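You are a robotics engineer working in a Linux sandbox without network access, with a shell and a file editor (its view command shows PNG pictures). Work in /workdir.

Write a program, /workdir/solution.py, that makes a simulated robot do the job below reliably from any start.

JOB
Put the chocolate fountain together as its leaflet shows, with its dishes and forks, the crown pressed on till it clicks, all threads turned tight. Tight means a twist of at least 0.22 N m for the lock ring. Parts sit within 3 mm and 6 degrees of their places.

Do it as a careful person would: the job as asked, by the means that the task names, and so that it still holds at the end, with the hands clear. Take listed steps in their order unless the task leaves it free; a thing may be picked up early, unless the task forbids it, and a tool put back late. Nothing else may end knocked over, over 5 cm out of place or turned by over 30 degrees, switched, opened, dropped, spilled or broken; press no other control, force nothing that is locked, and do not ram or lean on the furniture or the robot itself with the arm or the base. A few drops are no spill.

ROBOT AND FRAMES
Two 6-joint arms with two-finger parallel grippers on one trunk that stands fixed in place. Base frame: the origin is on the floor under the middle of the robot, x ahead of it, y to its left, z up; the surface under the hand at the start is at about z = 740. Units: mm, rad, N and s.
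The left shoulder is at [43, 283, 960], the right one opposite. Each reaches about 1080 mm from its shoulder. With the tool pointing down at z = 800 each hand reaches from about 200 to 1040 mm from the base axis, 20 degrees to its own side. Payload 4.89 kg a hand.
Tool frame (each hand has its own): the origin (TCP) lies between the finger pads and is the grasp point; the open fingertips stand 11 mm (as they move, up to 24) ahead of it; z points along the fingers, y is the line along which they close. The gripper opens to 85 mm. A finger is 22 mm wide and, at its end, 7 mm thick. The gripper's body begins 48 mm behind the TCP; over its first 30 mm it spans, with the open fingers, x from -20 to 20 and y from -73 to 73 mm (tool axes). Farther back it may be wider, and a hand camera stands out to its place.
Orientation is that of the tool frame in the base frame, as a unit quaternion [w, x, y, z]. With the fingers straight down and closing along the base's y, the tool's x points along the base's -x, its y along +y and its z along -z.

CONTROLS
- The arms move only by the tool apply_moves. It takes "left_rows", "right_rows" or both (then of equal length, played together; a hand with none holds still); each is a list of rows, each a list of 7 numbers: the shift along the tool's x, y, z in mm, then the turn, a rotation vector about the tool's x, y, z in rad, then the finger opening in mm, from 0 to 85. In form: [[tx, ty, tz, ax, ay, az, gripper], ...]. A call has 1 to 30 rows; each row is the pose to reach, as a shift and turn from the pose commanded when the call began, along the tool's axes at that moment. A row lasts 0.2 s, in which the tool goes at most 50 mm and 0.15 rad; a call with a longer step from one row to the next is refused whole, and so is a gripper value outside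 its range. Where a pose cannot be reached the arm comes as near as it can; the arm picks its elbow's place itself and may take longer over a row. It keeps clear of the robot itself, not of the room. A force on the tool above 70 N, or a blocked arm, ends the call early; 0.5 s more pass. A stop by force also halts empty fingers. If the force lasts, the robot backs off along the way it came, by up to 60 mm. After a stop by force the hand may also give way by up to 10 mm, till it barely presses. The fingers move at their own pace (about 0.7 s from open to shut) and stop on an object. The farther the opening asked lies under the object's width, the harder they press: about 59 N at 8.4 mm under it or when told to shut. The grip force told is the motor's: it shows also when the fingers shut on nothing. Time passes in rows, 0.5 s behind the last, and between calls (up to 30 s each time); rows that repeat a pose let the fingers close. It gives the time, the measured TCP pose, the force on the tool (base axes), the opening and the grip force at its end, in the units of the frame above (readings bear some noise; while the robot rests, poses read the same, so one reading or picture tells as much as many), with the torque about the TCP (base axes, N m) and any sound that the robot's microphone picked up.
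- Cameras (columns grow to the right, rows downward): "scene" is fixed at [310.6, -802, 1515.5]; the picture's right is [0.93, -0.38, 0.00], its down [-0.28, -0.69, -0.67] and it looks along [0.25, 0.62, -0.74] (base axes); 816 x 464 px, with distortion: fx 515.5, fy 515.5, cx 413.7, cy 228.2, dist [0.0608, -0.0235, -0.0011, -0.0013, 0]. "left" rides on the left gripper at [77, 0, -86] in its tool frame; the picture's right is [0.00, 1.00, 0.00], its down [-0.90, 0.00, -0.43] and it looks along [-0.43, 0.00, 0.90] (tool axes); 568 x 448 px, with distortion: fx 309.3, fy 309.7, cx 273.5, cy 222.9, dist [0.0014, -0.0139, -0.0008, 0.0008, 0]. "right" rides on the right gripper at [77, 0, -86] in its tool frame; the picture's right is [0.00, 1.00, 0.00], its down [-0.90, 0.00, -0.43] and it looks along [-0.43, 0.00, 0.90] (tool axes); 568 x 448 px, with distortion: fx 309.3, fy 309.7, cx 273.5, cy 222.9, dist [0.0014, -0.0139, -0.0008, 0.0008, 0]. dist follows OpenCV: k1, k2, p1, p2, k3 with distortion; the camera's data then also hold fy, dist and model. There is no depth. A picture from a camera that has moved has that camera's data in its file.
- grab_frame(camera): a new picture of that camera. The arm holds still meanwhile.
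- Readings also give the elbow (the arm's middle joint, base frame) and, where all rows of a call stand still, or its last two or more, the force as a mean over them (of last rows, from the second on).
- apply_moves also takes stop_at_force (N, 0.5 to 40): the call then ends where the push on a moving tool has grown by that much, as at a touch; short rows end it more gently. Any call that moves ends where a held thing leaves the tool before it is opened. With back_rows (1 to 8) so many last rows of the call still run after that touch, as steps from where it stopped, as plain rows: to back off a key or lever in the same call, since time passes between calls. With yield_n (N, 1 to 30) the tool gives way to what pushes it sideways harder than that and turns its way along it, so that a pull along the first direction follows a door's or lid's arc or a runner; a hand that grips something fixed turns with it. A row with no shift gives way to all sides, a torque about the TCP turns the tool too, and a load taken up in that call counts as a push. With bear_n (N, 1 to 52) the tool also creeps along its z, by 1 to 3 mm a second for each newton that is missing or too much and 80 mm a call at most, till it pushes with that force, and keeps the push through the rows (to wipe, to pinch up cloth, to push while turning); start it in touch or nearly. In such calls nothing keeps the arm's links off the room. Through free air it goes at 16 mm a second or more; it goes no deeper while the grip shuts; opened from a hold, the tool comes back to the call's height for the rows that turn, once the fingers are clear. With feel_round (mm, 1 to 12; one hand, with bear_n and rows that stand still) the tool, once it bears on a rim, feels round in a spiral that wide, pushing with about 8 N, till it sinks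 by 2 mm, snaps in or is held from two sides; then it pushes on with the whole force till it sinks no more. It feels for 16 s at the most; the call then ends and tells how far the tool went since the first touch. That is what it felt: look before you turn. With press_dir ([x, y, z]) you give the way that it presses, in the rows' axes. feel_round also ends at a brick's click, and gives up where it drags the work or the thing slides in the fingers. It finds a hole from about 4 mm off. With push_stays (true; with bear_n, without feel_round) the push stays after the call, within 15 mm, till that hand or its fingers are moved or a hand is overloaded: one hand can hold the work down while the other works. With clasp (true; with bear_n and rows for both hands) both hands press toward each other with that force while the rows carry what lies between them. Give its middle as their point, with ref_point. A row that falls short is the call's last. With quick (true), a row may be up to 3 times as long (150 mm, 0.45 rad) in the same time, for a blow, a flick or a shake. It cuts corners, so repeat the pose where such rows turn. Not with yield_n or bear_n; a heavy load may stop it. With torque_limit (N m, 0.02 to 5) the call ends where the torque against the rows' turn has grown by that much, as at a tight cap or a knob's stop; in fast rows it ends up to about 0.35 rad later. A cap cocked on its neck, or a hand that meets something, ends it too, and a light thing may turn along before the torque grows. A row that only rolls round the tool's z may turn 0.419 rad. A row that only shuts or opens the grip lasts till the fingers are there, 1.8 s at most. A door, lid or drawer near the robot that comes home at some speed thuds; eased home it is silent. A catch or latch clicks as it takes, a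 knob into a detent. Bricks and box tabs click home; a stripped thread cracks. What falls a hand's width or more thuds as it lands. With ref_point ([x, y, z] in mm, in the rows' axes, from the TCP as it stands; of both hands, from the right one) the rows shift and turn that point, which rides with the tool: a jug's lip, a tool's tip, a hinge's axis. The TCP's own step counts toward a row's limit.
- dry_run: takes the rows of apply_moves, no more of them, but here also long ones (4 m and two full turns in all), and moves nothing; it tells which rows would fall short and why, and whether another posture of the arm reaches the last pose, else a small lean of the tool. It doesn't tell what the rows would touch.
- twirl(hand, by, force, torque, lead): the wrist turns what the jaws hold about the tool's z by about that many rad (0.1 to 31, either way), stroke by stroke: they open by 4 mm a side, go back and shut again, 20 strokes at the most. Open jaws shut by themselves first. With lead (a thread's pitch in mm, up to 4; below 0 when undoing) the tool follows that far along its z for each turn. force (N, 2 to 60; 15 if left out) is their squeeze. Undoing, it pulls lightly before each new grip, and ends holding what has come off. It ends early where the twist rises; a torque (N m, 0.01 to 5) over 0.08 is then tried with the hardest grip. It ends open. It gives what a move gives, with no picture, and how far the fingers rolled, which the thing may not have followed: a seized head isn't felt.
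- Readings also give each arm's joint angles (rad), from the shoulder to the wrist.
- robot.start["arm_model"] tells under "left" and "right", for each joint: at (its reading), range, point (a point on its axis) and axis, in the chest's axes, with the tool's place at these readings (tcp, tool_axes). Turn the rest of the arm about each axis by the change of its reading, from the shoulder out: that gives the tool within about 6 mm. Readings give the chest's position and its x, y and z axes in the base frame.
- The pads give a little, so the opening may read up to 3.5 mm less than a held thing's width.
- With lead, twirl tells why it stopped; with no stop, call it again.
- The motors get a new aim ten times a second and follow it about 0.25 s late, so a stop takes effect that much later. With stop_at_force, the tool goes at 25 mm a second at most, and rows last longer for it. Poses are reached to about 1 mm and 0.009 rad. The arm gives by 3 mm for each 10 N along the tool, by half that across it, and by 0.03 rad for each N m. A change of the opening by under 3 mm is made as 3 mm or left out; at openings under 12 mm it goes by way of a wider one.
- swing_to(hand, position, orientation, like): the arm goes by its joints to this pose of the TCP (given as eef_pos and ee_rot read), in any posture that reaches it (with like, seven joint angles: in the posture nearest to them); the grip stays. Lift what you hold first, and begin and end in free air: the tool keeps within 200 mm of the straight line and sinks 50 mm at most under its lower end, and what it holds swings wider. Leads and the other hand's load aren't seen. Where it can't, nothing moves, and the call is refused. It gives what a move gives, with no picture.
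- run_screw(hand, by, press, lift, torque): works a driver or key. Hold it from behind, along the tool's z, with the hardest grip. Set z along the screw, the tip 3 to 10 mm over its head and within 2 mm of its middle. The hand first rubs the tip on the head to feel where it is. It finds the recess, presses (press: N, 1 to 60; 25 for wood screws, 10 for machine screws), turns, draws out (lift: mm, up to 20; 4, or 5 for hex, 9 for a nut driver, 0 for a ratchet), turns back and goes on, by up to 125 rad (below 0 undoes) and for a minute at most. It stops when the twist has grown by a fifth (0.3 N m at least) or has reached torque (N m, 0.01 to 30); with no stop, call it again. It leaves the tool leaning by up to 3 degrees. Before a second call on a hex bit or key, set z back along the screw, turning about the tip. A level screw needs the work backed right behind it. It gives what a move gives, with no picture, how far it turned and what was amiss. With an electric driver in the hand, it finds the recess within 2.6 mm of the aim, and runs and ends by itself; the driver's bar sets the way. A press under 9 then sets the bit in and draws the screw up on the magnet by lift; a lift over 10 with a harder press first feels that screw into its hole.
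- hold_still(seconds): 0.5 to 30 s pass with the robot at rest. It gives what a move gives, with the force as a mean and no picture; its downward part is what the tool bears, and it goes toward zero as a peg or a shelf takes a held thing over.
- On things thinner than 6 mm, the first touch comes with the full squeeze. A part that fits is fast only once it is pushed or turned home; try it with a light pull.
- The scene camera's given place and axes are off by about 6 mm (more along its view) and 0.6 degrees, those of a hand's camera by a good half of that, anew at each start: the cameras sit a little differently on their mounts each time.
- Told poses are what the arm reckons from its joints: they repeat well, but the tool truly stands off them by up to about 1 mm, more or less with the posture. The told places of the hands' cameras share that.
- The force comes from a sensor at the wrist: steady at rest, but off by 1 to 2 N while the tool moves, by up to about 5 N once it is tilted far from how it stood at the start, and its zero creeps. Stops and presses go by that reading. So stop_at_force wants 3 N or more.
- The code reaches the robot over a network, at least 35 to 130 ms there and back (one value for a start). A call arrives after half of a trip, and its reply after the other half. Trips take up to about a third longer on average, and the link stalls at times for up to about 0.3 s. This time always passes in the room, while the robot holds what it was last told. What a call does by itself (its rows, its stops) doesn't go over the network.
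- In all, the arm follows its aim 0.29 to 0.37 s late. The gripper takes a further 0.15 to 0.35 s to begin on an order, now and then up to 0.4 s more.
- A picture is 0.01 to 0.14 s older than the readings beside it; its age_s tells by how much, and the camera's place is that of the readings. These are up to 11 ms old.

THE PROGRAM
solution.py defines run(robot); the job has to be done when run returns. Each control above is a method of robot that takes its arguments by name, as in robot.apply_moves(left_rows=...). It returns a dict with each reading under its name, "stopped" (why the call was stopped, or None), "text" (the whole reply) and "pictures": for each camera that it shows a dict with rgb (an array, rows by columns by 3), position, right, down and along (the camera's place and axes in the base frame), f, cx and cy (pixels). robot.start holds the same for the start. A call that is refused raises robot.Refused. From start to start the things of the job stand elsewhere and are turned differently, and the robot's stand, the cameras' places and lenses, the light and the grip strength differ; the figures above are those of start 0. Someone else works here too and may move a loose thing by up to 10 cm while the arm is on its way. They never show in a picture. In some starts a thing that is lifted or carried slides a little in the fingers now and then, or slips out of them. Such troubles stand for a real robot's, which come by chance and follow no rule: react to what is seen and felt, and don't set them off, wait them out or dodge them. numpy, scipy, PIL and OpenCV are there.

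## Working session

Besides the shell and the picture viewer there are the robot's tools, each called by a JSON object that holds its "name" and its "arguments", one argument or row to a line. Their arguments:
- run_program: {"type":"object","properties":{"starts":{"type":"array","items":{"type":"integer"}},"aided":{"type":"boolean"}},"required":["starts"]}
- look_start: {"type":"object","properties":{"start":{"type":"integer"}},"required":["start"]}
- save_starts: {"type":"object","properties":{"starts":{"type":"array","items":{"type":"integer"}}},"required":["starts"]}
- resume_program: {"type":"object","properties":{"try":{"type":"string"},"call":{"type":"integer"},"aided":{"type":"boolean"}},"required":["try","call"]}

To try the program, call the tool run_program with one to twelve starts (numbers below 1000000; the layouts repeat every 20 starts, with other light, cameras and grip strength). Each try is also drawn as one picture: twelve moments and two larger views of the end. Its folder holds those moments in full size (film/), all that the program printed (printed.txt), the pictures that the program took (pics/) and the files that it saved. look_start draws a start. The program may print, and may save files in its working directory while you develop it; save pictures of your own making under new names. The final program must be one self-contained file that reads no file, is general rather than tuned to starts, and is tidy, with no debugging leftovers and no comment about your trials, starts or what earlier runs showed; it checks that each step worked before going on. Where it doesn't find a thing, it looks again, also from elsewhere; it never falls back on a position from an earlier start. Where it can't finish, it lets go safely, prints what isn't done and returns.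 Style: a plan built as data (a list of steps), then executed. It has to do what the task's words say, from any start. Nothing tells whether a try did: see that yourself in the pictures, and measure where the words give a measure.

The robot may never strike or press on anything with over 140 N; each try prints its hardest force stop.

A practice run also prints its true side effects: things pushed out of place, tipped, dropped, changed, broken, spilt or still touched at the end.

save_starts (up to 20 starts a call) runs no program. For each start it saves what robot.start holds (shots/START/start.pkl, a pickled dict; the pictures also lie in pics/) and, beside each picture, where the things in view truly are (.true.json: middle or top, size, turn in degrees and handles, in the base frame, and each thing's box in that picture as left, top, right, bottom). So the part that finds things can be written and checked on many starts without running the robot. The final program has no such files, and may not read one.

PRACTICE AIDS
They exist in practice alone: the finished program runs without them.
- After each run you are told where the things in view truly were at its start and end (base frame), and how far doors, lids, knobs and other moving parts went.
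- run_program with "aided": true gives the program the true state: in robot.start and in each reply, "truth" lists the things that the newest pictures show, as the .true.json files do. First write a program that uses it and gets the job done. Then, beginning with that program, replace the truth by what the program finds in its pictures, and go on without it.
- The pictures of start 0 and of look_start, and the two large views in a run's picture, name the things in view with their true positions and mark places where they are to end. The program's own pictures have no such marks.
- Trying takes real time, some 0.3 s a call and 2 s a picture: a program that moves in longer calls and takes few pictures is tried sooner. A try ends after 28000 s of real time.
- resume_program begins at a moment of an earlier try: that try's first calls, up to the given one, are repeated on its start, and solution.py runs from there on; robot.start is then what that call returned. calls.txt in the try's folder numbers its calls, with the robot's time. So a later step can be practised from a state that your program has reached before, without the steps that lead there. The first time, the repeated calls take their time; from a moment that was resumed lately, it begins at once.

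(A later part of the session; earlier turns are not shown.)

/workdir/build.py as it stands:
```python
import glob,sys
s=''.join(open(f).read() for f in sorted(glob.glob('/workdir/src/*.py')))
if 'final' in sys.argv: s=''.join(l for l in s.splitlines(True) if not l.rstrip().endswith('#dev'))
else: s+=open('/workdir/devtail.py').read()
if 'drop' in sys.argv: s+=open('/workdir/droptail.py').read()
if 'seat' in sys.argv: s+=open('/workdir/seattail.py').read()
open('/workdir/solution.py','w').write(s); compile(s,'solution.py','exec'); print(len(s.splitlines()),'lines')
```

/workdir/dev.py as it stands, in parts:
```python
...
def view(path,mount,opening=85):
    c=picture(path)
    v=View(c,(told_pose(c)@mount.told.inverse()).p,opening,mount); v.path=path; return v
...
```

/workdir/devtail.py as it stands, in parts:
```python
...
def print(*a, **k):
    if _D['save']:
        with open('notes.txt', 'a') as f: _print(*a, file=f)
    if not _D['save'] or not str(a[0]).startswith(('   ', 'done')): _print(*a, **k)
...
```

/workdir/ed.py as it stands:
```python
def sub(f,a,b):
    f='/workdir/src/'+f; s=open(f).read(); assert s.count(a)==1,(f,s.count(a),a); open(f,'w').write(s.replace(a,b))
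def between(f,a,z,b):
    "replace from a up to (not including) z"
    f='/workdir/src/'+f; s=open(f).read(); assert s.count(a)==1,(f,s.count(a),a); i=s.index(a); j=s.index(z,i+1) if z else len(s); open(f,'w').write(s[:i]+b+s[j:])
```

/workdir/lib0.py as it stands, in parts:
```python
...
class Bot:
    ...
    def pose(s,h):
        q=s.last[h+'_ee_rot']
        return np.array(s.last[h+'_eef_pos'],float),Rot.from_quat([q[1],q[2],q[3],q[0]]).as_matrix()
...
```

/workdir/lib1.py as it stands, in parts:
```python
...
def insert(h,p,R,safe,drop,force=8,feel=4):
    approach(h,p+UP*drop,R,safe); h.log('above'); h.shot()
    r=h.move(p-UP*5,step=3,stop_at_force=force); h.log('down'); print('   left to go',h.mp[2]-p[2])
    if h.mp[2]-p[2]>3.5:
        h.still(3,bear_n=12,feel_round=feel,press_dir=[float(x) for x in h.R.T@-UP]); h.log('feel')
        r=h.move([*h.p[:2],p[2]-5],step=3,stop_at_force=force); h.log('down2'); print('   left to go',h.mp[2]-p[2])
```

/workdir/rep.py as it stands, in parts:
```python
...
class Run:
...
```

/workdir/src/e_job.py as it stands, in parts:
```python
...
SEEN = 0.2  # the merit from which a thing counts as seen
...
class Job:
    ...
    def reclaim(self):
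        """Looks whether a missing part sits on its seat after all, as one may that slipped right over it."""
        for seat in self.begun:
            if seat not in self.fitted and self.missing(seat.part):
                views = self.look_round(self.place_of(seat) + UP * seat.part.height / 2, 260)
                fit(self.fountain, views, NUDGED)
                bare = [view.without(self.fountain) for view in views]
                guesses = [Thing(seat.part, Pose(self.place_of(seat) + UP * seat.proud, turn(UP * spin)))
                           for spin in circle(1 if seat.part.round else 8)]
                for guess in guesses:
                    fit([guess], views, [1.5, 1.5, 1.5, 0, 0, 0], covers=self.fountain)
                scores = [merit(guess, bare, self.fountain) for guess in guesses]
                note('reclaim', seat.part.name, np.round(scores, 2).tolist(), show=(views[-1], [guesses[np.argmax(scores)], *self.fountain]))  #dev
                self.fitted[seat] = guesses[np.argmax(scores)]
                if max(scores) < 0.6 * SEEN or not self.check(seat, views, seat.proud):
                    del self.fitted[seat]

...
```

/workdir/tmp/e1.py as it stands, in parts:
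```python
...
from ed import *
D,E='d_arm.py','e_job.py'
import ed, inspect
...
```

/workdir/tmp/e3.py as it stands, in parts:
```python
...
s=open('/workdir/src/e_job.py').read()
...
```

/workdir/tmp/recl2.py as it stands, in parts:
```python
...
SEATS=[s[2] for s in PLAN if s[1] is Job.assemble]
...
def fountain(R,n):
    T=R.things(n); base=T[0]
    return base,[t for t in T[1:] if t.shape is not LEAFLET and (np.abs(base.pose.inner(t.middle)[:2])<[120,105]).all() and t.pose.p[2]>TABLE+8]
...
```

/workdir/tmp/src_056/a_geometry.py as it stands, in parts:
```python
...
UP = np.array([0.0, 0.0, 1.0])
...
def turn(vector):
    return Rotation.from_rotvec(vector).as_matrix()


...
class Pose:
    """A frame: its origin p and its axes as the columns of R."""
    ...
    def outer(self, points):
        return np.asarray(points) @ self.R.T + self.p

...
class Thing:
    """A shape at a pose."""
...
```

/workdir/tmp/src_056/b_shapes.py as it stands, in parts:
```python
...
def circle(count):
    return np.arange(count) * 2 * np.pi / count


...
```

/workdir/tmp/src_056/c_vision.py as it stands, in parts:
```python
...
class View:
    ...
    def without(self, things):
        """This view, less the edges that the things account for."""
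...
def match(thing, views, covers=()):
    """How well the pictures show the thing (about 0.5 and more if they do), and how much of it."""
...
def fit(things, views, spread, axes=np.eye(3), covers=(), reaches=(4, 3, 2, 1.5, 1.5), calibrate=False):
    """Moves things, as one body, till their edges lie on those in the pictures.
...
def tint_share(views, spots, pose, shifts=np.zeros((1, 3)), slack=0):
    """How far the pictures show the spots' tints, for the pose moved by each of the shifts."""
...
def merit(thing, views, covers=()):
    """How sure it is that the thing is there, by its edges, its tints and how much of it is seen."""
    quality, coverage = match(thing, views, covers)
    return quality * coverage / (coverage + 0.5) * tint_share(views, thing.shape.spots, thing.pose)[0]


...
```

{"name": "run_program", "arguments": {
  "starts": [450,443,455,457],
  "aided": true
}}

```text
start 450: the program ran to its end; ended at 1133 s after 363 calls; force stops 0; side effects: none; picture: runs/060_start450/film.png
truly, at the start (base frame, mm): fountain base middle [566.0, -103.0, 794.0], turned -89.0 degrees; dip dish middle [348.0, -206.0, 757.0], turned 18.0 degrees; dip dish middle [603.0, -481.0, 757.0], turned 175.0 degrees; steel basin middle [548.0, 113.0, 756.0], turned -87.0 degrees; plastic auger middle [671.0, 47.0, 797.0], turned -91.0 degrees; steel tower middle [724.0, -111.0, 806.0], turned -103.0 degrees; large tier middle [811.0, 108.0, 757.0], turned -21.0 degrees; medium tier middle [706.0, -317.0, 756.0], turned -81.0 degrees; small tier middle [708.0, -472.0, 755.0], turned -94.0 degrees; dipping fork middle [398.0, -343.0, 746.0], turned 165.0 degrees; dipping fork middle [504.0, -389.0, 746.0], turned 169.0 degrees; dipping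 fork middle [565.0, -365.0, 746.0], turned 179.0 degrees; dipping fork middle [612.0, -308.0, 746.0], turned -166.0 degrees; lock ring middle [498.0, -567.0, 747.0], turned 166.0 degrees; fountain crown middle [689.0, -608.0, 752.0], turned -41.0 degrees; fountain leaflet middle [896.0, -214.0, 873.0], turned -89.0 degrees
truly, at the end (base frame, mm): fountain base middle [566.0, -103.0, 794.0], turned -89.0 degrees; dip dish middle [500.0, -188.0, 773.0], turned 45.0 degrees; dip dish middle [497.0, -23.0, 773.0], turned 171.0 degrees; steel basin middle [567.0, -103.0, 818.0], turned -90.0 degrees; plastic auger middle [566.0, -103.0, 891.0], turned -93.0 degrees; steel tower middle [567.0, -104.0, 885.0], turned -101.0 degrees; large tier middle [567.0, -104.0, 858.0], turned -18.0 degrees; medium tier middle [567.0, -104.0, 889.0], turned -80.0 degrees; small tier middle [567.0, -104.0, 918.0], turned -88.0 degrees; dipping fork middle [607.0, -197.0, 834.0], turned 29.0 degrees; dipping fork middle [649.0, -196.0, 834.0], turned 32.0 degrees; dipping fork middle [602.0, -8.0, 834.0], turned -33.0 degrees; dipping fork middle [644.0, -7.0, 834.0], turned -17.0 degrees; lock ring middle [566.0, -103.0, 812.0], turned 159.0 degrees; fountain crown middle [567.0, -104.0, 953.0], turned -43.0 degrees
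  the dish was let go by the harness
  the dish was let go by the harness
  the basin was let go by the harness
  the lock ring was let go by the harness
  the auger was let go by the harness
  the tower was let go by the harness
  the large tier was let go by the harness
  the medium tier was let go by the harness
  the small tier was let go by the harness
  the crown was let go by the harness
  the fork was let go by the harness

start 443: the program ran to its end; ended at 1771 s after 525 calls; force stops 0; side effects: none; picture: runs/060_start443/film.png
truly, at the start (base frame, mm): fountain base middle [662.0, -27.0, 794.0], turned 2.0 degrees; dip dish middle [583.0, -481.0, 757.0], turned 47.0 degrees; dip dish middle [758.0, -403.0, 757.0], turned -176.0 degrees; steel basin middle [586.0, 196.0, 756.0], turned -66.0 degrees; plastic auger middle [891.0, 101.0, 797.0], turned -85.0 degrees; steel tower middle [857.0, -36.0, 806.0], turned -149.0 degrees; large tier middle [884.0, 229.0, 757.0], turned 171.0 degrees; medium tier middle [869.0, -181.0, 756.0], turned -90.0 degrees; small tier middle [855.0, -342.0, 755.0], turned -173.0 degrees; dipping fork middle [619.0, -285.0, 746.0], turned -180.0 degrees; dipping fork middle [684.0, -278.0, 746.0], turned -173.0 degrees; dipping fork middle [728.0, -252.0, 746.0], turned -178.0 degrees; dipping fork middle [777.0, -251.0, 746.0], turned 173.0 degrees; lock ring middle [501.0, -232.0, 747.0], turned 170.0 degrees; fountain crown middle [896.0, -452.0, 752.0], turned -154.0 degrees; candle cup middle [628.0, 333.0, 753.0], turned 0.0 degrees
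truly, at the end (base frame, mm): fountain base middle [662.0, -26.0, 794.0], turned 2.0 degrees; dip dish middle [747.0, -92.0, 773.0], turned 2.0 degrees; dip dish middle [581.0, -97.0, 773.0], turned -135.0 degrees; steel basin middle [662.0, -26.0, 818.0], turned -61.0 degrees; plastic auger middle [662.0, -26.0, 891.0], turned -90.0 degrees; steel tower middle [662.0, -26.0, 885.0], turned -148.0 degrees; large tier middle [662.0, -26.0, 858.0], turned 153.0 degrees; medium tier middle [662.0, -26.0, 889.0], turned -89.0 degrees; small tier middle [662.0, -27.0, 918.0], turned -171.0 degrees; dipping fork middle [565.0, 51.0, 834.0], turned -1.0 degrees; dipping fork middle [567.0, 10.0, 834.0], turned 13.0 degrees; dipping fork middle [754.0, 56.0, 834.0], turned -45.0 degrees; dipping fork middle [755.0, 14.0, 834.0], turned 112.0 degrees; lock ring middle [662.0, -26.0, 812.0], turned 146.0 degrees; fountain crown middle [662.0, -26.0, 953.0], turned -156.0 degrees
  the dish was let go by the harness
  the lock ring was let go by the harness
  the auger was let go by the harness
  the tower was let go by the harness
  the large tier was let go by the harness
  the medium tier was let go by the harness
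  the small tier was let go by the harness
  the crown was let go by the harness
  the fork was let go by the harness
  the fork was let go by the harness
  the fork has shifted in the fingers
  the fork has shifted in the fingers
  the fork has shifted in the fingers
  the fork has shifted in the fingers
  the fork has shifted in the fingers
  the fork was let go by the harness

start 455: the program ran to its end; ended at 1086 s after 345 calls; force stops 0; side effects: none; picture: runs/060_start455/film.png
truly, at the start (base frame, mm): fountain base middle [455.0, 20.0, 794.0], turned 5.0 degrees; dip dish middle [458.0, -427.0, 757.0], turned -178.0 degrees; dip dish middle [629.0, -365.0, 757.0], turned 89.0 degrees; steel basin middle [528.0, 256.0, 756.0], turned -15.0 degrees; plastic auger middle [732.0, 190.0, 797.0], turned -61.0 degrees; steel tower middle [716.0, -7.0, 806.0], turned -44.0 degrees; large tier middle [840.0, 289.0, 757.0], turned 68.0 degrees; medium tier middle [710.0, -177.0, 756.0], turned -102.0 degrees; small tier middle [717.0, -294.0, 755.0], turned -89.0 degrees; dipping fork middle [466.0, -232.0, 746.0], turned -177.0 degrees; dipping fork middle [521.0, -242.0, 746.0], turned 179.0 degrees; dipping fork middle [576.0, -189.0, 746.0], turned -178.0 degrees; dipping fork middle [616.0, -197.0, 746.0], turned -172.0 degrees; lock ring middle [557.0, -455.0, 747.0], turned -135.0 degrees; fountain crown middle [907.0, -325.0, 752.0], turned -89.0 degrees; short red candle middle [546.0, 416.0, 771.0], turned -90.0 degrees
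truly, at the end (base frame, mm): fountain base middle [455.0, 20.0, 794.0], turned 5.0 degrees; dip dish middle [544.0, -42.0, 773.0], turned 149.0 degrees; dip dish middle [377.0, -55.0, 773.0], turned 151.0 degrees; steel basin middle [455.0, 20.0, 818.0], turned 0.0 degrees; plastic auger middle [455.0, 20.0, 891.0], turned -61.0 degrees; steel tower middle [455.0, 20.0, 885.0], turned -45.0 degrees; large tier middle [455.0, 20.0, 858.0], turned 78.0 degrees; medium tier middle [454.0, 20.0, 889.0], turned -105.0 degrees; small tier middle [454.0, 19.0, 918.0], turned -83.0 degrees; dipping fork middle [358.0, 50.0, 834.0], turned 66.0 degrees; dipping fork middle [354.0, 92.0, 834.0], turned 57.0 degrees; dipping fork middle [546.0, 65.0, 834.0], turned 121.0 degrees; dipping fork middle [542.0, 107.0, 834.0], turned -54.0 degrees; lock ring middle [455.0, 20.0, 812.0], turned -128.0 degrees; fountain crown middle [455.0, 20.0, 953.0], turned -89.0 degrees
  the dish was let go by the harness
  the dish was let go by the harness
  the lock ring was let go by the harness
  the auger was let go by the harness
  the large tier was let go by the harness
  the medium tier was let go by the harness
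  the small tier was let go by the harness
  the crown was let go by the harness
  the fork was let go by the harness

start 457: the program ran to its end; ended at 1027 s after 345 calls; force stops 0; side effects: none; picture: runs/060_start457/film.png
truly, at the start (base frame, mm): fountain base middle [457.0, 12.0, 794.0], turned -96.0 degrees; dip dish middle [610.0, -479.0, 757.0], turned 155.0 degrees; dip dish middle [435.0, -376.0, 757.0], turned -105.0 degrees; steel basin middle [603.0, 278.0, 756.0], turned -101.0 degrees; plastic auger middle [655.0, 86.0, 797.0], turned -70.0 degrees; steel tower middle [716.0, -51.0, 806.0], turned 177.0 degrees; large tier middle [848.0, 262.0, 757.0], turned -17.0 degrees; medium tier middle [738.0, -182.0, 756.0], turned -91.0 degrees; small tier middle [690.0, -293.0, 755.0], turned -98.0 degrees; dipping fork middle [391.0, -209.0, 746.0], turned 160.0 degrees; dipping fork middle [462.0, -221.0, 746.0], turned 178.0 degrees; dipping fork middle [498.0, -222.0, 746.0], turned -179.0 degrees; dipping fork middle [577.0, -254.0, 746.0], turned 168.0 degrees; lock ring middle [823.0, -377.0, 747.0], turned 42.0 degrees; fountain crown middle [766.0, -463.0, 752.0], turned -102.0 degrees; short red candle middle [546.0, 416.0, 771.0], turned -90.0 degrees
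truly, at the end (base frame, mm): fountain base middle [457.0, 12.0, 794.0], turned -96.0 degrees; dip dish middle [398.0, 101.0, 773.0], turned 155.0 degrees; dip dish middle [380.0, -64.0, 773.0], turned -67.0 degrees; steel basin middle [457.0, 12.0, 818.0], turned -121.0 degrees; plastic auger middle [457.0, 11.0, 891.0], turned -76.0 degrees; steel tower middle [456.0, 11.0, 885.0], turned -166.0 degrees; large tier middle [456.0, 12.0, 858.0], turned -16.0 degrees; medium tier middle [457.0, 11.0, 889.0], turned -76.0 degrees; small tier middle [457.0, 12.0, 918.0], turned -99.0 degrees; dipping fork middle [484.0, -86.0, 834.0], turned 23.0 degrees; dipping fork middle [526.0, -90.0, 834.0], turned 26.0 degrees; dipping fork middle [505.0, 101.0, 834.0], turned -62.0 degrees; dipping fork middle [546.0, 97.0, 834.0], turned -58.0 degrees; fountain crown middle [456.0, 11.0, 953.0], turned -102.0 degrees
  the dish was let go by the harness
  the basin slipped out of the fingers
  the basin was let go by the harness
  the auger was let go by the harness
  the large tier was let go by the harness
  the medium tier was let go by the harness
  the crown was let go by the harness
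  the fork was let go by the harness
  the fork has to be set down and taken anew
```

```bash
cd /workdir; cp tmp/solution_final_056.py solution.py; awk '/done: fork 1/,0' runs/060_start443/notes.txt | cut -c1-230 | head -110
```

```text
done: fork 1 into its holder
    choice 0.65 right [ 683.4 -277.1  746.3] [-1.5 -0.8 -0. ]
    sight fork 0.4 [-0.1 -0.7 -0. ] [(0.4, array([-0.1, -0.7,  0. ]))] | err [-0.8  0.2  0.3] tilt 90 90.0 #97
    sight fork 0.38 [ 0.6 -0.2 -0. ] [(0.38, array([ 0.6, -0.2,  0. ]))] | err [-0.2 -0.   0.3] tilt 90 90.0 #98
    grip 12.4 12.6 [-0.2  0.9 -0.2]
    load [0.63, 0.61, 0.55, 0.57, 0.62] moved [-0.3 -0.3  1. ] [ 0.3 -0.  -0.3] | err [-0.   0.7 -0.2] tilt 0 0.4 #99
    fountain 0.56 0.31 [-0.4 -0.1 -0. ] 0.0
    DROP fork from 45 over its seat
  the fork was let go by the harness
    LANDED fork [([565.0, 50.0, 834.0], 0), ([567.0, 8.0, 834.0], 0), ([728.0, -252.0, 746.0], 90), ([777.0, -251.0, 746.0], 90)] #100
    reclaim fork [0.12] #103
    choice 1.22 right [ 776.3 -249.8  746.3] [-1.7 -0.6 -0. ]
    sight fork 0.4 [ 0.4 -0.5 -0. ] [(0.4, array([ 0.4, -0.5,  0. ]))] | err [-0.3  0.6  0.3] tilt 90 90.0 #106
    sight fork 0.38 [ 0.1  0.1 -0. ] [(0.25, array([ 0.8, -0.2,  0. ]))] | err [-0.2  0.7  0.3] tilt 90 90.0 #107
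    grip 12.4 12.6 [-0.  -0.2 -0.7]
    load [0.6, 0.58, 0.58, 0.5, 0.58] moved [-0.  -1.6  0.6] [ 0.6 -0.  -0.8] | err [ 2.1  1.  -0.9] tilt 4 1.5 #108
    fountain 0.46 0.26 [-0.2  0.3 -0. ] 0.2
    said t=1038 [547.1   0.  945.5] w 12.4 F [-2.0, -5.0, -4.4] ['stopped in row 5 (right hand): the force on the tool changed by as much as was asked; ']
    down [ 3.5  1.3 67.1]
    down [ 3.5  1.3 67.1]
    down [ 3.5  1.3 67.1]
    down [ 3.5  1.3 67.1]
    down [ 3.5  1.3 67.1]
    down [ 3.5  1.3 67.1]
    load [0.31, 0.48, 0.48, 0.51, 0.49] moved [-10.8   0.9  -4.5] [-0.2 -0.   0.3] | err [ 7.9  3.5 -0.8] tilt 8 0.5 #109
  the fork has shifted in the fingers
    put down 0.09 [ 559.3 -319.8  767.3] [-1.7 -0.6 -0. ] 1.57
    said t=1051 [ 559.4 -319.3  770.2] w 12.4 F [-0.3, -0.6, 0.6] ['stopped in row 16 (right hand): the force on the tool changed by as much as was asked; ']
    found fork 0.29 [ 563.6 -287.5  746.3] 1.57 | err [-0.4 -0.5  0.3] tilt 90 90.0
    reclaim fork [0.11] #113
    choice 0.37 right [ 727.8 -250.8  746.3] [-1.6 -0.8 -0. ]
    sight fork 0.39 [ 0.4 -0.7 -0. ] [(0.39, array([ 0.4, -0.7,  0. ]))] | err [0.2 0.5 0.3] tilt 90 90.0 #116
    sight fork 0.4 [ 0.3  0.2 -0. ] [(0.4, array([0.3, 0.2, 0. ]))] | err [0.6 0.7 0.3] tilt 90 90.0 #117
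    grip 12.4 12.6 [-0.1 -0.1 -0.3]
    load [0.58, 0.56, 0.57, 0.47, 0.57] moved [-0.2 -1.7  0.5] [ 0.6  0.  -0.6] | err [ 0.3  1.3 -0.2] tilt 3 1.4 #118
    fountain 0.49 0.32 [-0.   0.2 -0. ] 0.1
    said t=1152 [550.   -5.8 917. ] w 12.9 F [0.8, -7.8, -4.7] ['stopped in row 12 (right hand): the force on the tool changed by as much as was asked; ']
    down [ 3.3 -5.4 35.5]
    down [ 3.3 -5.4 35.5]
    down [ 3.3 -5.4 35.5]
    down [ 3.3 -5.4 35.5]
    down [ 3.3 -5.4 35.5]
    down [ 3.3 -5.4 35.5]
    load [0.16, 0.13, 0.12, 0.14, 0.11] moved [-0.9 -0.1  0.4] [ 0.1  0.  -0.1] | err [  1.2   0.8 -40.7] tilt 5 0.7 #119
  the fork has shifted in the fingers
    put down 0.25 [ 716.3 -322.7  766.4] [-1.6 -0.8 -0. ] 1.57
    said t=1167 [ 715.6 -322.3  764.9] w 12.4 F [0.1, -0.2, 3.2] ['stopped in row 17 (right hand): the force on the tool changed by as much as was asked; ']
    found fork 0.34 [ 715.  -315.3  746.3] 1.57 | err [-0.  -0.3  0.3] tilt 90 90.0
    reclaim fork [0.12] #123
    choice 0.35 right [ 715.  -315.3  746.3] [-1.6 -0.8  0. ]
    TOOLDIFF [-0.4 -0.9 -0.3]
    sight fork 0.39 [ 0.2  0.8 -0. ] [(0.4, array([ 0.2,  0.8, -0. ]))] | err [0.1 0.5 0.3] tilt 90 90.0 #126
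    sight fork 0.4 [ 0.2 -0.4 -0. ] [(0.4, array([ 0.2, -0.4, -0. ]))] | err [0.4 0.1 0.3] tilt 90 90.0 #127
    grip 12.4 12.6 [ 0.1  0.7 -0.4]
    load [0.53, 0.51, 0.47, 0.51, 0.51] moved [ 0.3 -1.5  0. ] [ 0.2 -0.  -0.2] | err [ 1.4  1.3 -0.1] tilt 3 0.8 #128
    fountain 0.49 0.32 [-0.  0. -0.] 0.1
    said t=1261 [550.2  -4.3 925.7] w 12.9 F [0.2, -6.4, -4.0] ['stopped in row 10 (right hand): the force on the tool changed by as much as was asked; ']
    down [ 3.8 -4.2 45.3]
    down [ 3.8 -4.2 45.3]
    down [ 3.8 -4.2 45.3]
    down [ 3.8 -4.2 45.3]
    down [ 3.8 -4.2 45.3]
    down [ 3.8 -4.2 45.3]
    load [0.15, 0.15, 0.15, 0.16, 0.08] moved [ 2.2 -0.9 -6.2] [ 0.1  0.  -0.1] | err [ -2.1  -3.6 -30. ] tilt 3 0.7 #129
  the fork has shifted in the fingers
    put down 0.27 [ 716.4 -321.9  765.6] [-1.6 -0.8 -0. ] 1.57
    said t=1275 [ 716.8 -320.3  765. ] w 12.4 F [-0.2, -0.2, 3.0] ['stopped in row 17 (right hand): the force on the tool changed by as much as was asked; ']
    found fork 0.37 [ 716.4 -305.4  746.3] 1.57 | err [-0.6 -0.4  0.3] tilt 90 90.0
    reclaim fork [0.12] #133
    inspect fork [668.2 -13.  965.5] 1.39
    choice 0.35 right [ 716.4 -305.4  746.3] [-1.6 -0.8  0. ]
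    sight fork 0.4 [ 0.   0.5 -0. ] [(0.4, array([ 0. ,  0.5, -0. ]))] | err [-0.6  0.1  0.3] tilt 90 90.0 #139
    sight fork 0.4 [ 0.2 -0.3 -0. ] [(0.4, array([ 0.2, -0.3,  0. ]))] | err [-0.4 -0.3  0.3] tilt 90 90.0 #140
    grip 12.4 12.6 [-0.1  0.4  0.1]
    load [0.55, 0.53, 0.51, 0.49, 0.5] moved [ 0.5 -1.7  0. ] [ 0.3 -0.  -0.3] | err [ 0.8  1.1 -0.6] tilt 3 0.7 #141
    fountain 0.49 0.32 [ 0. -0. -0.] 0.2
    said t=1417 [549.7  -3.1 928.4] w 12.9 F [-0.7, -5.1, -3.5] ['stopped in row 10 (right hand): the force on the tool changed by as much as was asked; ']
    down [ 3.3 -1.4 47.6]
    down [ 3.3 -1.4 47.6]
    down [ 3.3 -1.4 47.6]
    down [ 3.3 -1.4 47.6]
    down [ 3.3 -1.4 47.6]
    down [ 3.3 -1.4 47.6]
    load [0.1, 0.12, 0.11, 0.11, 0.2] moved [-11.4   0.6  -8.2] [ 0.3  0.  -0.3] | err [  4.3   3.4 -17.7] tilt 5 0.1 #142
  the fork has shifted in the fingers
    put down 0.26 [ 716.3 -322.3  766. ] [-1.6 -0.8 -0. ] 1.57
    said t=1432 [ 717.2 -321.   766.3] w 12.4 F [0.3, 0.0, 0.7] ['stopped in row 17 (right hand): the force on the tool changed by as much as was asked; ']
    found fork 0.34 [ 716.7 -306.2  746.3] 1.57 | err [-0.3 -0.2  0.3] tilt 90 90.0
    reclaim fork [0.11] #146
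    inspect fork [668.  -13.  963.5] 1.37
    choice 0.35 right [ 716.7 -306.2  746.3] [-1.6 -0.8  0. ]
    sight fork 0.4 [ 0.   0.4 -0. ] [(0.4, array([-0. ,  0.5, -0. ]))] | err [-0.3  0.3  0.3] tilt 90 90.0 #152
    sight fork 0.39 [-0.  -0.2 -0. ] [(0.39, array([-0.1, -0.2, -0. ]))] | err [-0.3  0.1  0.3] tilt 90 90.0 #153
    grip 12.4 12.6 [-0.1  0.6 -0.2]
    load [0.56, 0.54, 0.53, 0.5, 0.54] moved [ 0.1 -1.2  0.1] [-0. -0.  0.] | err [ 0.8  1.2 -0.4] tilt 3 0.1 #154
    fountain 0.52 0.32 [ 0.2 -0.1 -0. ] 0.0
    said t=1573 [550.6  -3.1 930. ] w 12.9 F [0.4, -7.2, -4.5] ['stopped in row 9 (right hand): the force on the tool changed by as much as was asked; ']
    down [ 4.5 -4.1 49.5]
    down [ 4.5 -4.1 49.5]
    down [ 4.5 -4.1 49.5]
    down [ 4.5 -4.1 49.5]
    down [ 4.5 -4.1 49.5]
    down [ 4.5 -4.1 49.5]
    load [0.19, 0.17, 0.13, 0.14, 0.13] moved [ 0.3 -0.8 -0.3] [ 0.2 -0.  -0.2] | err [  2.6  -1.3 -28.3] tilt 4 0.8 #155
  the fork has shifted in the fingers
    put down 0.24 [ 715.8 -322.   766. ] [-1.6 -0.8  0. ] 1.57
    said t=1588 [ 716.3 -320.6  765. ] w 12.4 F [0.6, -0.1, 2.1] ['stopped in row 17 (right hand): the force on the tool changed by as much as was asked; ']
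    found fork 0.38 [ 716.  -302.   746.3] 1.57 | err [-0.  -0.   0.3] tilt 90 90.0
    reclaim fork [0.13] #159
    check fork [0.38, 0.37] [ 1.   0.5 -0.4] 0.6 | err [ 0.1 -0.1 -0.4] tilt 0 0.6 #159
```

```bash
cd /workdir && sed -n '/^FORK/,/^PARTS/p' src/b_shapes.py; cat > tmp/recl3.py <<'E'
import sys,re; sys.path.insert(0,'/workdir'); sys.path.insert(0,'/workdir/tmp')
from recl2 import *
def parts(s,base,F,views):
    bare=[v.without(F) for v in views]; best=[]
    for spin in circle(1 if s.part.round else 8):
        t=Thing(s.part,Pose(base.pose.outer(s.foot)+UP*s.proud,turn(UP*spin))); fit([t],views,[1.5,1.5,1.5,0,0,0],covers=F)
        best.append((*match(t,bare,F),merit(t,bare,F),tint_share(views,t.shape.spots,t.pose)[0],match(t,views,F)[0]))
    return np.array(max(best))
def one(d):
    out=[]; R=Run(d)
    for l in open(d+'/notes.txt'):
        m=re.match(r'    reclaim (.*?) \[.*#(\d+)',l)
        if m:
            n=int(m.group(2)); views=[R.view(n-1),R.view(n)]; base,F=fountain(R,n); k=len(F)
            true=parts(SEATS[k],base,[base]+F,views); false=None
            if k+1<len(SEATS):
                false=parts(SEATS[k+1],base,[base]+F+[Thing(SEATS[k].part,Pose(base.pose.outer(SEATS[k].foot)))],views)
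            out.append((k,d[-12:],n,true,false))
    return out
if __name__=='__main__':
    with Pool(2) as p: rows=sum(p.map(one,sorted(glob.glob('/workdir/runs/059_*')+glob.glob('/workdir/runs/060_*'))),[])
    np.set_printoptions(precision=2,floatmode='fixed')
    print('bare quality, coverage, merit, tint, plain quality')
    for k,d,n,t,f in sorted(rows,key=lambda r:r[0]): print('%-11s'%SEATS[k].part.name,d,n,t,'| next:',f)
E
OMP_NUM_THREADS=1 OPENBLAS_NUM_THREADS=1 timeout 570 python3 tmp/recl3.py; python3 -c "
from PIL import Image
W=Image.new('RGB',(568*2,448))
for i,n in enumerate(['ov103_reclaim','ov123_reclaim']): W.paste(Image.open(f'runs/060_start443/{n}.jpg'),(568*i,0))
W.save('tmp/m.png')"
```

```text
FORK = Part(
    'fork', 4, 12.4, (94, 114), [np.pi / 2],
    [Solid([(0, 0), (1.3, 18), (1.3, 41), (3, 47), (3, 56), (6.3, 56), (6.3, 129.5), (4.8, 132), (0, 132)])],
    [rim(6.3, 56, spacing=1), rim(4.8, 132, spacing=1)],
    ('orange', (0, 0, 94)),
    [*(('orange', (0, 0, z)) for z in (60, 82, 106, 128)), *(('gleam', (0, 0, z)) for z in (10, 30, 50)),
     *(('grey', spot) for spot in ((0, -16, 94), (0, 16, 94), (0, 0, 143)))])
TIERS = [LARGE_TIER, MEDIUM_TIER, SMALL_TIER]
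PARTS = [DISH, BASIN, RING, AUGER, TOWER, *TIERS, CROWN, FORK]
bare quality, coverage, merit, tint, plain quality
dish        059_start440 23 [0.54 1.86 0.42 1.00 0.68] | next: [0.02 1.33 0.02 1.00 0.02]
dish        059_start443 26 [0.57 1.85 0.45 1.00 0.68] | next: [-0.02  1.06 -0.01  1.00 -0.03]
dish        059_start446 26 [0.58 1.85 0.46 1.00 0.68] | next: [0.09 1.18 0.07 1.00 0.10]
dish        059_start450 23 [0.57 1.85 0.45 1.00 0.68] | next: [0.02 1.25 0.02 1.00 0.10]
dish        060_start443 26 [0.56 1.86 0.44 1.00 0.67] | next: [-0.01  1.05 -0.01  1.00 -0.03]
dish        060_start450 23 [0.58 1.85 0.46 1.00 0.69] | next: [0.02 1.25 0.02 1.00 0.10]
dish        060_start455 26 [0.63 1.86 0.50 1.00 0.73] | next: [-0.02  1.13 -0.01  1.00 -0.04]
dish        059_start440 30 [0.57 1.86 0.45 1.00 0.71] | next: [0.08 1.34 0.06 1.00 0.16]
dish        059_start446 33 [0.57 1.88 0.45 1.00 0.68] | next: [0.05 1.60 0.04 1.00 0.14]
dish        059_start450 30 [0.58 1.85 0.46 1.00 0.70] | next: [0.05 1.57 0.04 1.00 0.11]
dish        060_start450 30 [0.58 1.85 0.46 1.00 0.69] | next: [0.05 1.57 0.04 1.00 0.13]
dish        060_start455 33 [0.61 1.86 0.48 1.00 0.72] | next: [0.07 1.54 0.05 1.00 0.14]
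dish        060_start457 27 [0.54 1.86 0.43 1.00 0.66] | next: [0.08 1.40 0.06 1.00 0.14]
basin       059_start440 38 [0.31 1.92 0.25 1.00 0.41] | next: [0.13 1.68 0.00 0.02 0.26]
basin       059_start446 41 [0.37 1.92 0.30 1.00 0.46] | next: [0.07 1.54 0.00 0.03 0.12]
basin       059_start450 38 [0.30 1.92 0.24 1.00 0.42] | next: [0.12 1.66 0.01 0.13 0.25]
basin       060_start450 38 [0.30 1.92 0.24 1.00 0.43] | next: [0.13 1.65 0.01 0.13 0.25]
basin       060_start457 39 [0.32 1.92 0.26 1.00 0.42] | next: [0.12 1.67 0.00 0.01 0.23]
lock ring   059_start440 45 [0.15 1.50 0.09 0.80 0.16] | next: [0.02 1.90 0.02 1.00 0.01]
lock ring   059_start443 42 [0.42 1.51 0.23 0.75 0.48] | next: [0.03 1.84 0.03 1.00 0.03]
lock ring   059_start450 45 [0.48 1.49 0.27 0.75 0.57] | next: [ 0.01  1.87  0.01  0.75 -0.01]
lock ring   060_start443 42 [0.42 1.50 0.24 0.75 0.49] | next: [0.04 1.84 0.03 1.00 0.02]
lock ring   060_start450 45 [0.46 1.51 0.26 0.75 0.56] | next: [0.02 1.88 0.01 0.75 0.00]
lock ring   060_start455 44 [0.45 1.52 0.29 0.86 0.50] | next: [0.02 1.98 0.02 0.99 0.01]
auger       059_start440 66 [0.27 2.00 0.21 1.00 0.33] | next: [0.02 2.00 0.01 1.00 0.01]
auger       059_start443 51 [0.21 2.00 0.17 1.00 0.28] | next: [-0.01  2.00 -0.01  1.00 -0.02]
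auger       059_start450 54 [0.20 2.00 0.16 1.00 0.26] | next: [0.01 1.90 0.01 1.00 0.03]
auger       060_start443 51 [0.23 2.00 0.18 1.00 0.31] | next: [-0.01  2.00 -0.00  1.00 -0.01]
auger       060_start450 57 [0.21 2.00 0.17 1.00 0.27] | next: [0.02 1.98 0.01 1.00 0.05]
auger       060_start455 53 [0.24 2.00 0.19 0.99 0.31] | next: [-0.00  2.00 -0.00  1.00 -0.01]
auger       060_start457 52 [0.22 2.00 0.18 1.00 0.29] | next: [0.02 2.00 0.01 1.00 0.01]
tower       059_start440 74 [0.32 2.00 0.25 1.00 0.41] | next: [0.02 1.54 0.01 1.00 0.07]
tower       060_start443 59 [0.29 2.00 0.23 1.00 0.36] | next: [0.02 1.59 0.01 1.00 0.08]
tower       060_start450 68 [0.33 2.00 0.26 1.00 0.42] | next: [0.03 1.51 0.02 1.00 0.06]
large tier  059_start446 62 [0.47 1.59 0.36 1.00 0.54] | next: [0.03 1.56 0.02 1.00 0.03]
large tier  060_start443 67 [0.45 1.59 0.34 1.00 0.51] | next: [0.02 1.57 0.02 1.00 0.02]
large tier  060_start450 76 [0.46 1.60 0.35 1.00 0.54] | next: [0.01 1.52 0.01 1.00 0.04]
large tier  060_start455 65 [0.47 1.56 0.36 1.00 0.55] | next: [-0.00  1.50 -0.00  1.00  0.00]
large tier  060_start457 64 [0.46 1.56 0.35 1.00 0.53] | next: [-0.01  1.58 -0.01  1.00 -0.01]
medium tier 059_start440 89 [0.30 1.61 0.23 1.00 0.44] | next: [0.00 1.54 0.00 1.00 0.01]
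medium tier 060_start443 74 [0.29 1.58 0.22 1.00 0.40] | next: [0.01 1.56 0.01 1.00 0.02]
medium tier 060_start450 83 [0.25 1.59 0.19 1.00 0.37] | next: [0.08 1.56 0.06 1.00 0.10]
medium tier 060_start455 72 [0.31 1.57 0.23 1.00 0.42] | next: [0.02 1.52 0.02 1.00 0.03]
medium tier 060_start457 71 [0.29 1.56 0.22 1.00 0.41] | next: [0.02 1.52 0.01 1.00 0.02]
small tier  059_start440 96 [0.29 1.57 0.22 1.00 0.35] | next: [-0.01  1.95 -0.00  0.00  0.02]
small tier  060_start443 81 [0.27 1.58 0.20 1.00 0.32] | next: [0.01 1.96 0.00 0.01 0.03]
small tier  060_start450 90 [0.30 1.56 0.23 1.00 0.38] | next: [0.01 1.95 0.00 0.00 0.01]
small tier  060_start455 79 [0.38 1.59 0.29 1.00 0.46] | next: [0.02 1.95 0.00 0.00 0.01]
crown       059_start440 103 [0.33 1.92 0.26 1.00 0.46] | next: [0.03 1.48 0.01 0.41 0.02]
crown       059_start446 77 [0.39 1.92 0.31 1.00 0.52] | next: [0.04 1.06 0.01 0.24 0.02]
crown       060_start443 88 [0.35 1.92 0.27 0.99 0.50] | next: [0.13 1.74 0.04 0.42 0.12]
crown       060_start450 97 [0.41 1.91 0.30 0.93 0.54] | next: [0.07 1.06 0.01 0.25 0.05]
crown       060_start455 86 [0.37 1.91 0.28 0.97 0.52] | next: [0.06 1.32 0.01 0.29 0.09]
crown       060_start457 82 [0.38 1.92 0.28 0.95 0.50] | next: [0.09 1.50 0.03 0.43 0.07]
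fork        060_start443 96 [0.40 1.47 0.21 0.70 0.44] | next: [0.11 1.50 0.03 0.36 0.11]
fork        060_start443 103 [0.26 1.47 0.11 0.60 0.42] | next: [0.06 0.59 0.01 0.33 0.04]
fork        060_start443 113 [0.21 1.47 0.11 0.68 0.36] | next: [0.03 0.66 0.01 0.32 0.02]
fork        060_start443 123 [0.21 1.47 0.12 0.74 0.38] | next: [0.06 0.61 0.01 0.36 0.05]
fork        060_start443 133 [0.21 1.47 0.12 0.74 0.38] | next: [0.04 0.61 0.01 0.32 0.02]
fork        060_start443 146 [0.21 1.47 0.11 0.69 0.38] | next: [0.06 0.63 0.01 0.33 0.05]
fork        060_start443 159 [0.24 1.47 0.13 0.74 0.37] | next: [0.04 0.64 0.01 0.32 0.03]
fork        060_start450 109 [0.43 1.49 0.23 0.71 0.48] | next: [0.14 1.01 0.02 0.26 0.12]
fork        060_start455 98 [0.28 1.49 0.12 0.60 0.42] | next: [0.07 0.79 0.01 0.33 0.06]
fork        060_start457 94 [0.50 1.71 0.26 0.67 0.55] | next: [0.20 0.68 0.04 0.37 0.18]
fork        059_start440 119 [0.42 1.50 0.28 0.89 0.43] | next: [0.06 1.49 0.02 0.37 0.08]
fork        059_start440 129 [0.42 1.49 0.22 0.71 0.44] | next: None
fork        059_start446 97 [0.41 1.49 0.21 0.69 0.45] | next: None
fork        060_start443 170 [0.35 1.71 0.14 0.52 0.40] | next: None
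```

View /workdir/tmp/m.png

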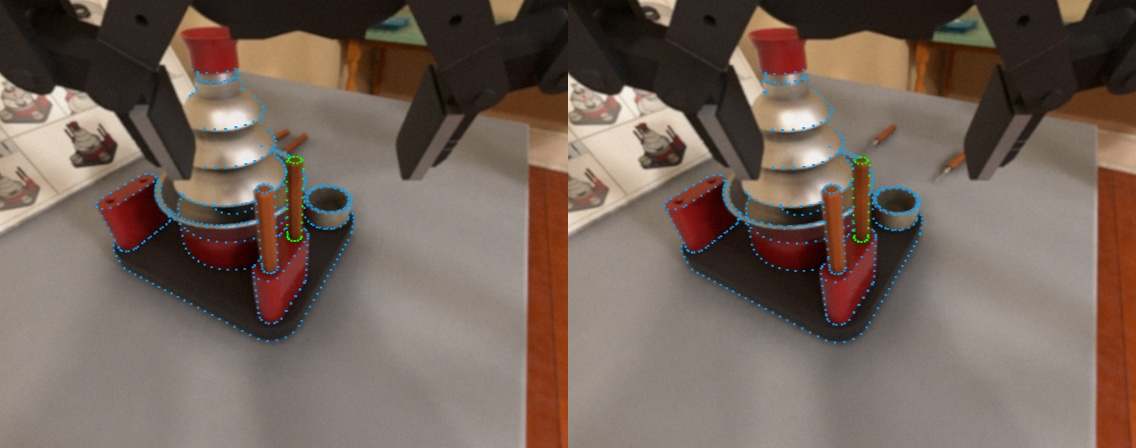

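```bash
cd /workdir && python3 - <<'E'
from ed import *
sub('e_job.py','if max(scores) < 0.6 * SEEN or not','if max(scores) < 0.4 * SEEN or not')
E
python3 build.py final && grep -n "#dev\|note(\|said(\|shot(\|watch(\|truth\|pickle\|harness" solution.py; awk 'length>120' solution.py | wc -l; cp solution.py tmp/solution_final_061.py; rm -rf tmp/src_061; cp -r src tmp/src_061; diff tmp/solution_final_056.py solution.py
```

```text
1872 lines
0
1396a1397,1412
>     def reclaim(self):
>         """Looks whether a missing part sits on its seat after all, as one may that slipped right over it."""
>         for seat in self.begun:
>             if seat not in self.fitted and self.missing(seat.part):
>                 views = self.look_round(self.place_of(seat) + UP * seat.part.height / 2, 260)
>                 fit(self.fountain, views, NUDGED)
>                 bare = [view.without(self.fountain) for view in views]
>                 guesses = [Thing(seat.part, Pose(self.place_of(seat) + UP * seat.proud, turn(UP * spin)))
>                            for spin in circle(1 if seat.part.round else 8)]
>                 for guess in guesses:
>                     fit([guess], views, [1.5, 1.5, 1.5, 0, 0, 0], covers=self.fountain)
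>                 scores = [merit(guess, bare, self.fountain) for guess in guesses]
>                 self.fitted[seat] = guesses[np.argmax(scores)]
>                 if max(scores) < 0.4 * SEEN or not self.check(seat, views, seat.proud):
>                     del self.fitted[seat]
> 
1400a1417,1418
>             if again:
>                 self.reclaim()
1602a1621,1623
>         def go_on():
>             arm.creep(arm.aim + UP * (tool(-6).p[2] - arm.aim.p[2]))
> 
1617,1618c1638,1641
<             arm.bear_down(10, feel_round=4)
<             arm.creep(arm.aim + UP * (tool(-6).p[2] - arm.aim.p[2]))
---
>             go_on()  # a part that only grazed its seat's mouth slides in now; feeling round would drag the base
>             if not seated():
>                 arm.bear_down(10, feel_round=4)
>                 go_on()
1636c1659,1660
<         The part is sought where the fingers left it and where it belongs, as it may have settled.
---
>         The rest of the fountain is fitted on its own, as the part may have nudged it. The part is
>         sought where the fingers left it and where it belongs, as it may have settled.
1638c1662
<         thing, place = self.fitted[seat], self.place_of(seat)
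---
>         thing = self.fitted[seat]
1639a1664,1665
>         fit(covers, views, NUDGED, covers=[thing])
>         place = self.place_of(seat)
1654,1659c1680,1683
<         if not self.check(seat, views, proud):
<             views = self.look_round(self.fitted[seat].middle, 260)
<             fit(self.fountain, views, NUDGED)
<             if not self.check(seat, views, proud):
<                 del self.fitted[seat]
<                 raise Setback(f'the {seat.part.name} is not on its seat', self.place_of(seat))
---
>         if not (self.check(seat, views, proud)
>                 or self.check(seat, self.look_round(self.fitted[seat].middle, 260), proud)):
>             del self.fitted[seat]
>             raise Setback(f'the {seat.part.name} is not on its seat', self.place_of(seat))
1782a1807
>             self.hunt(place)
1786d1810
<             self.hunt(place)
```

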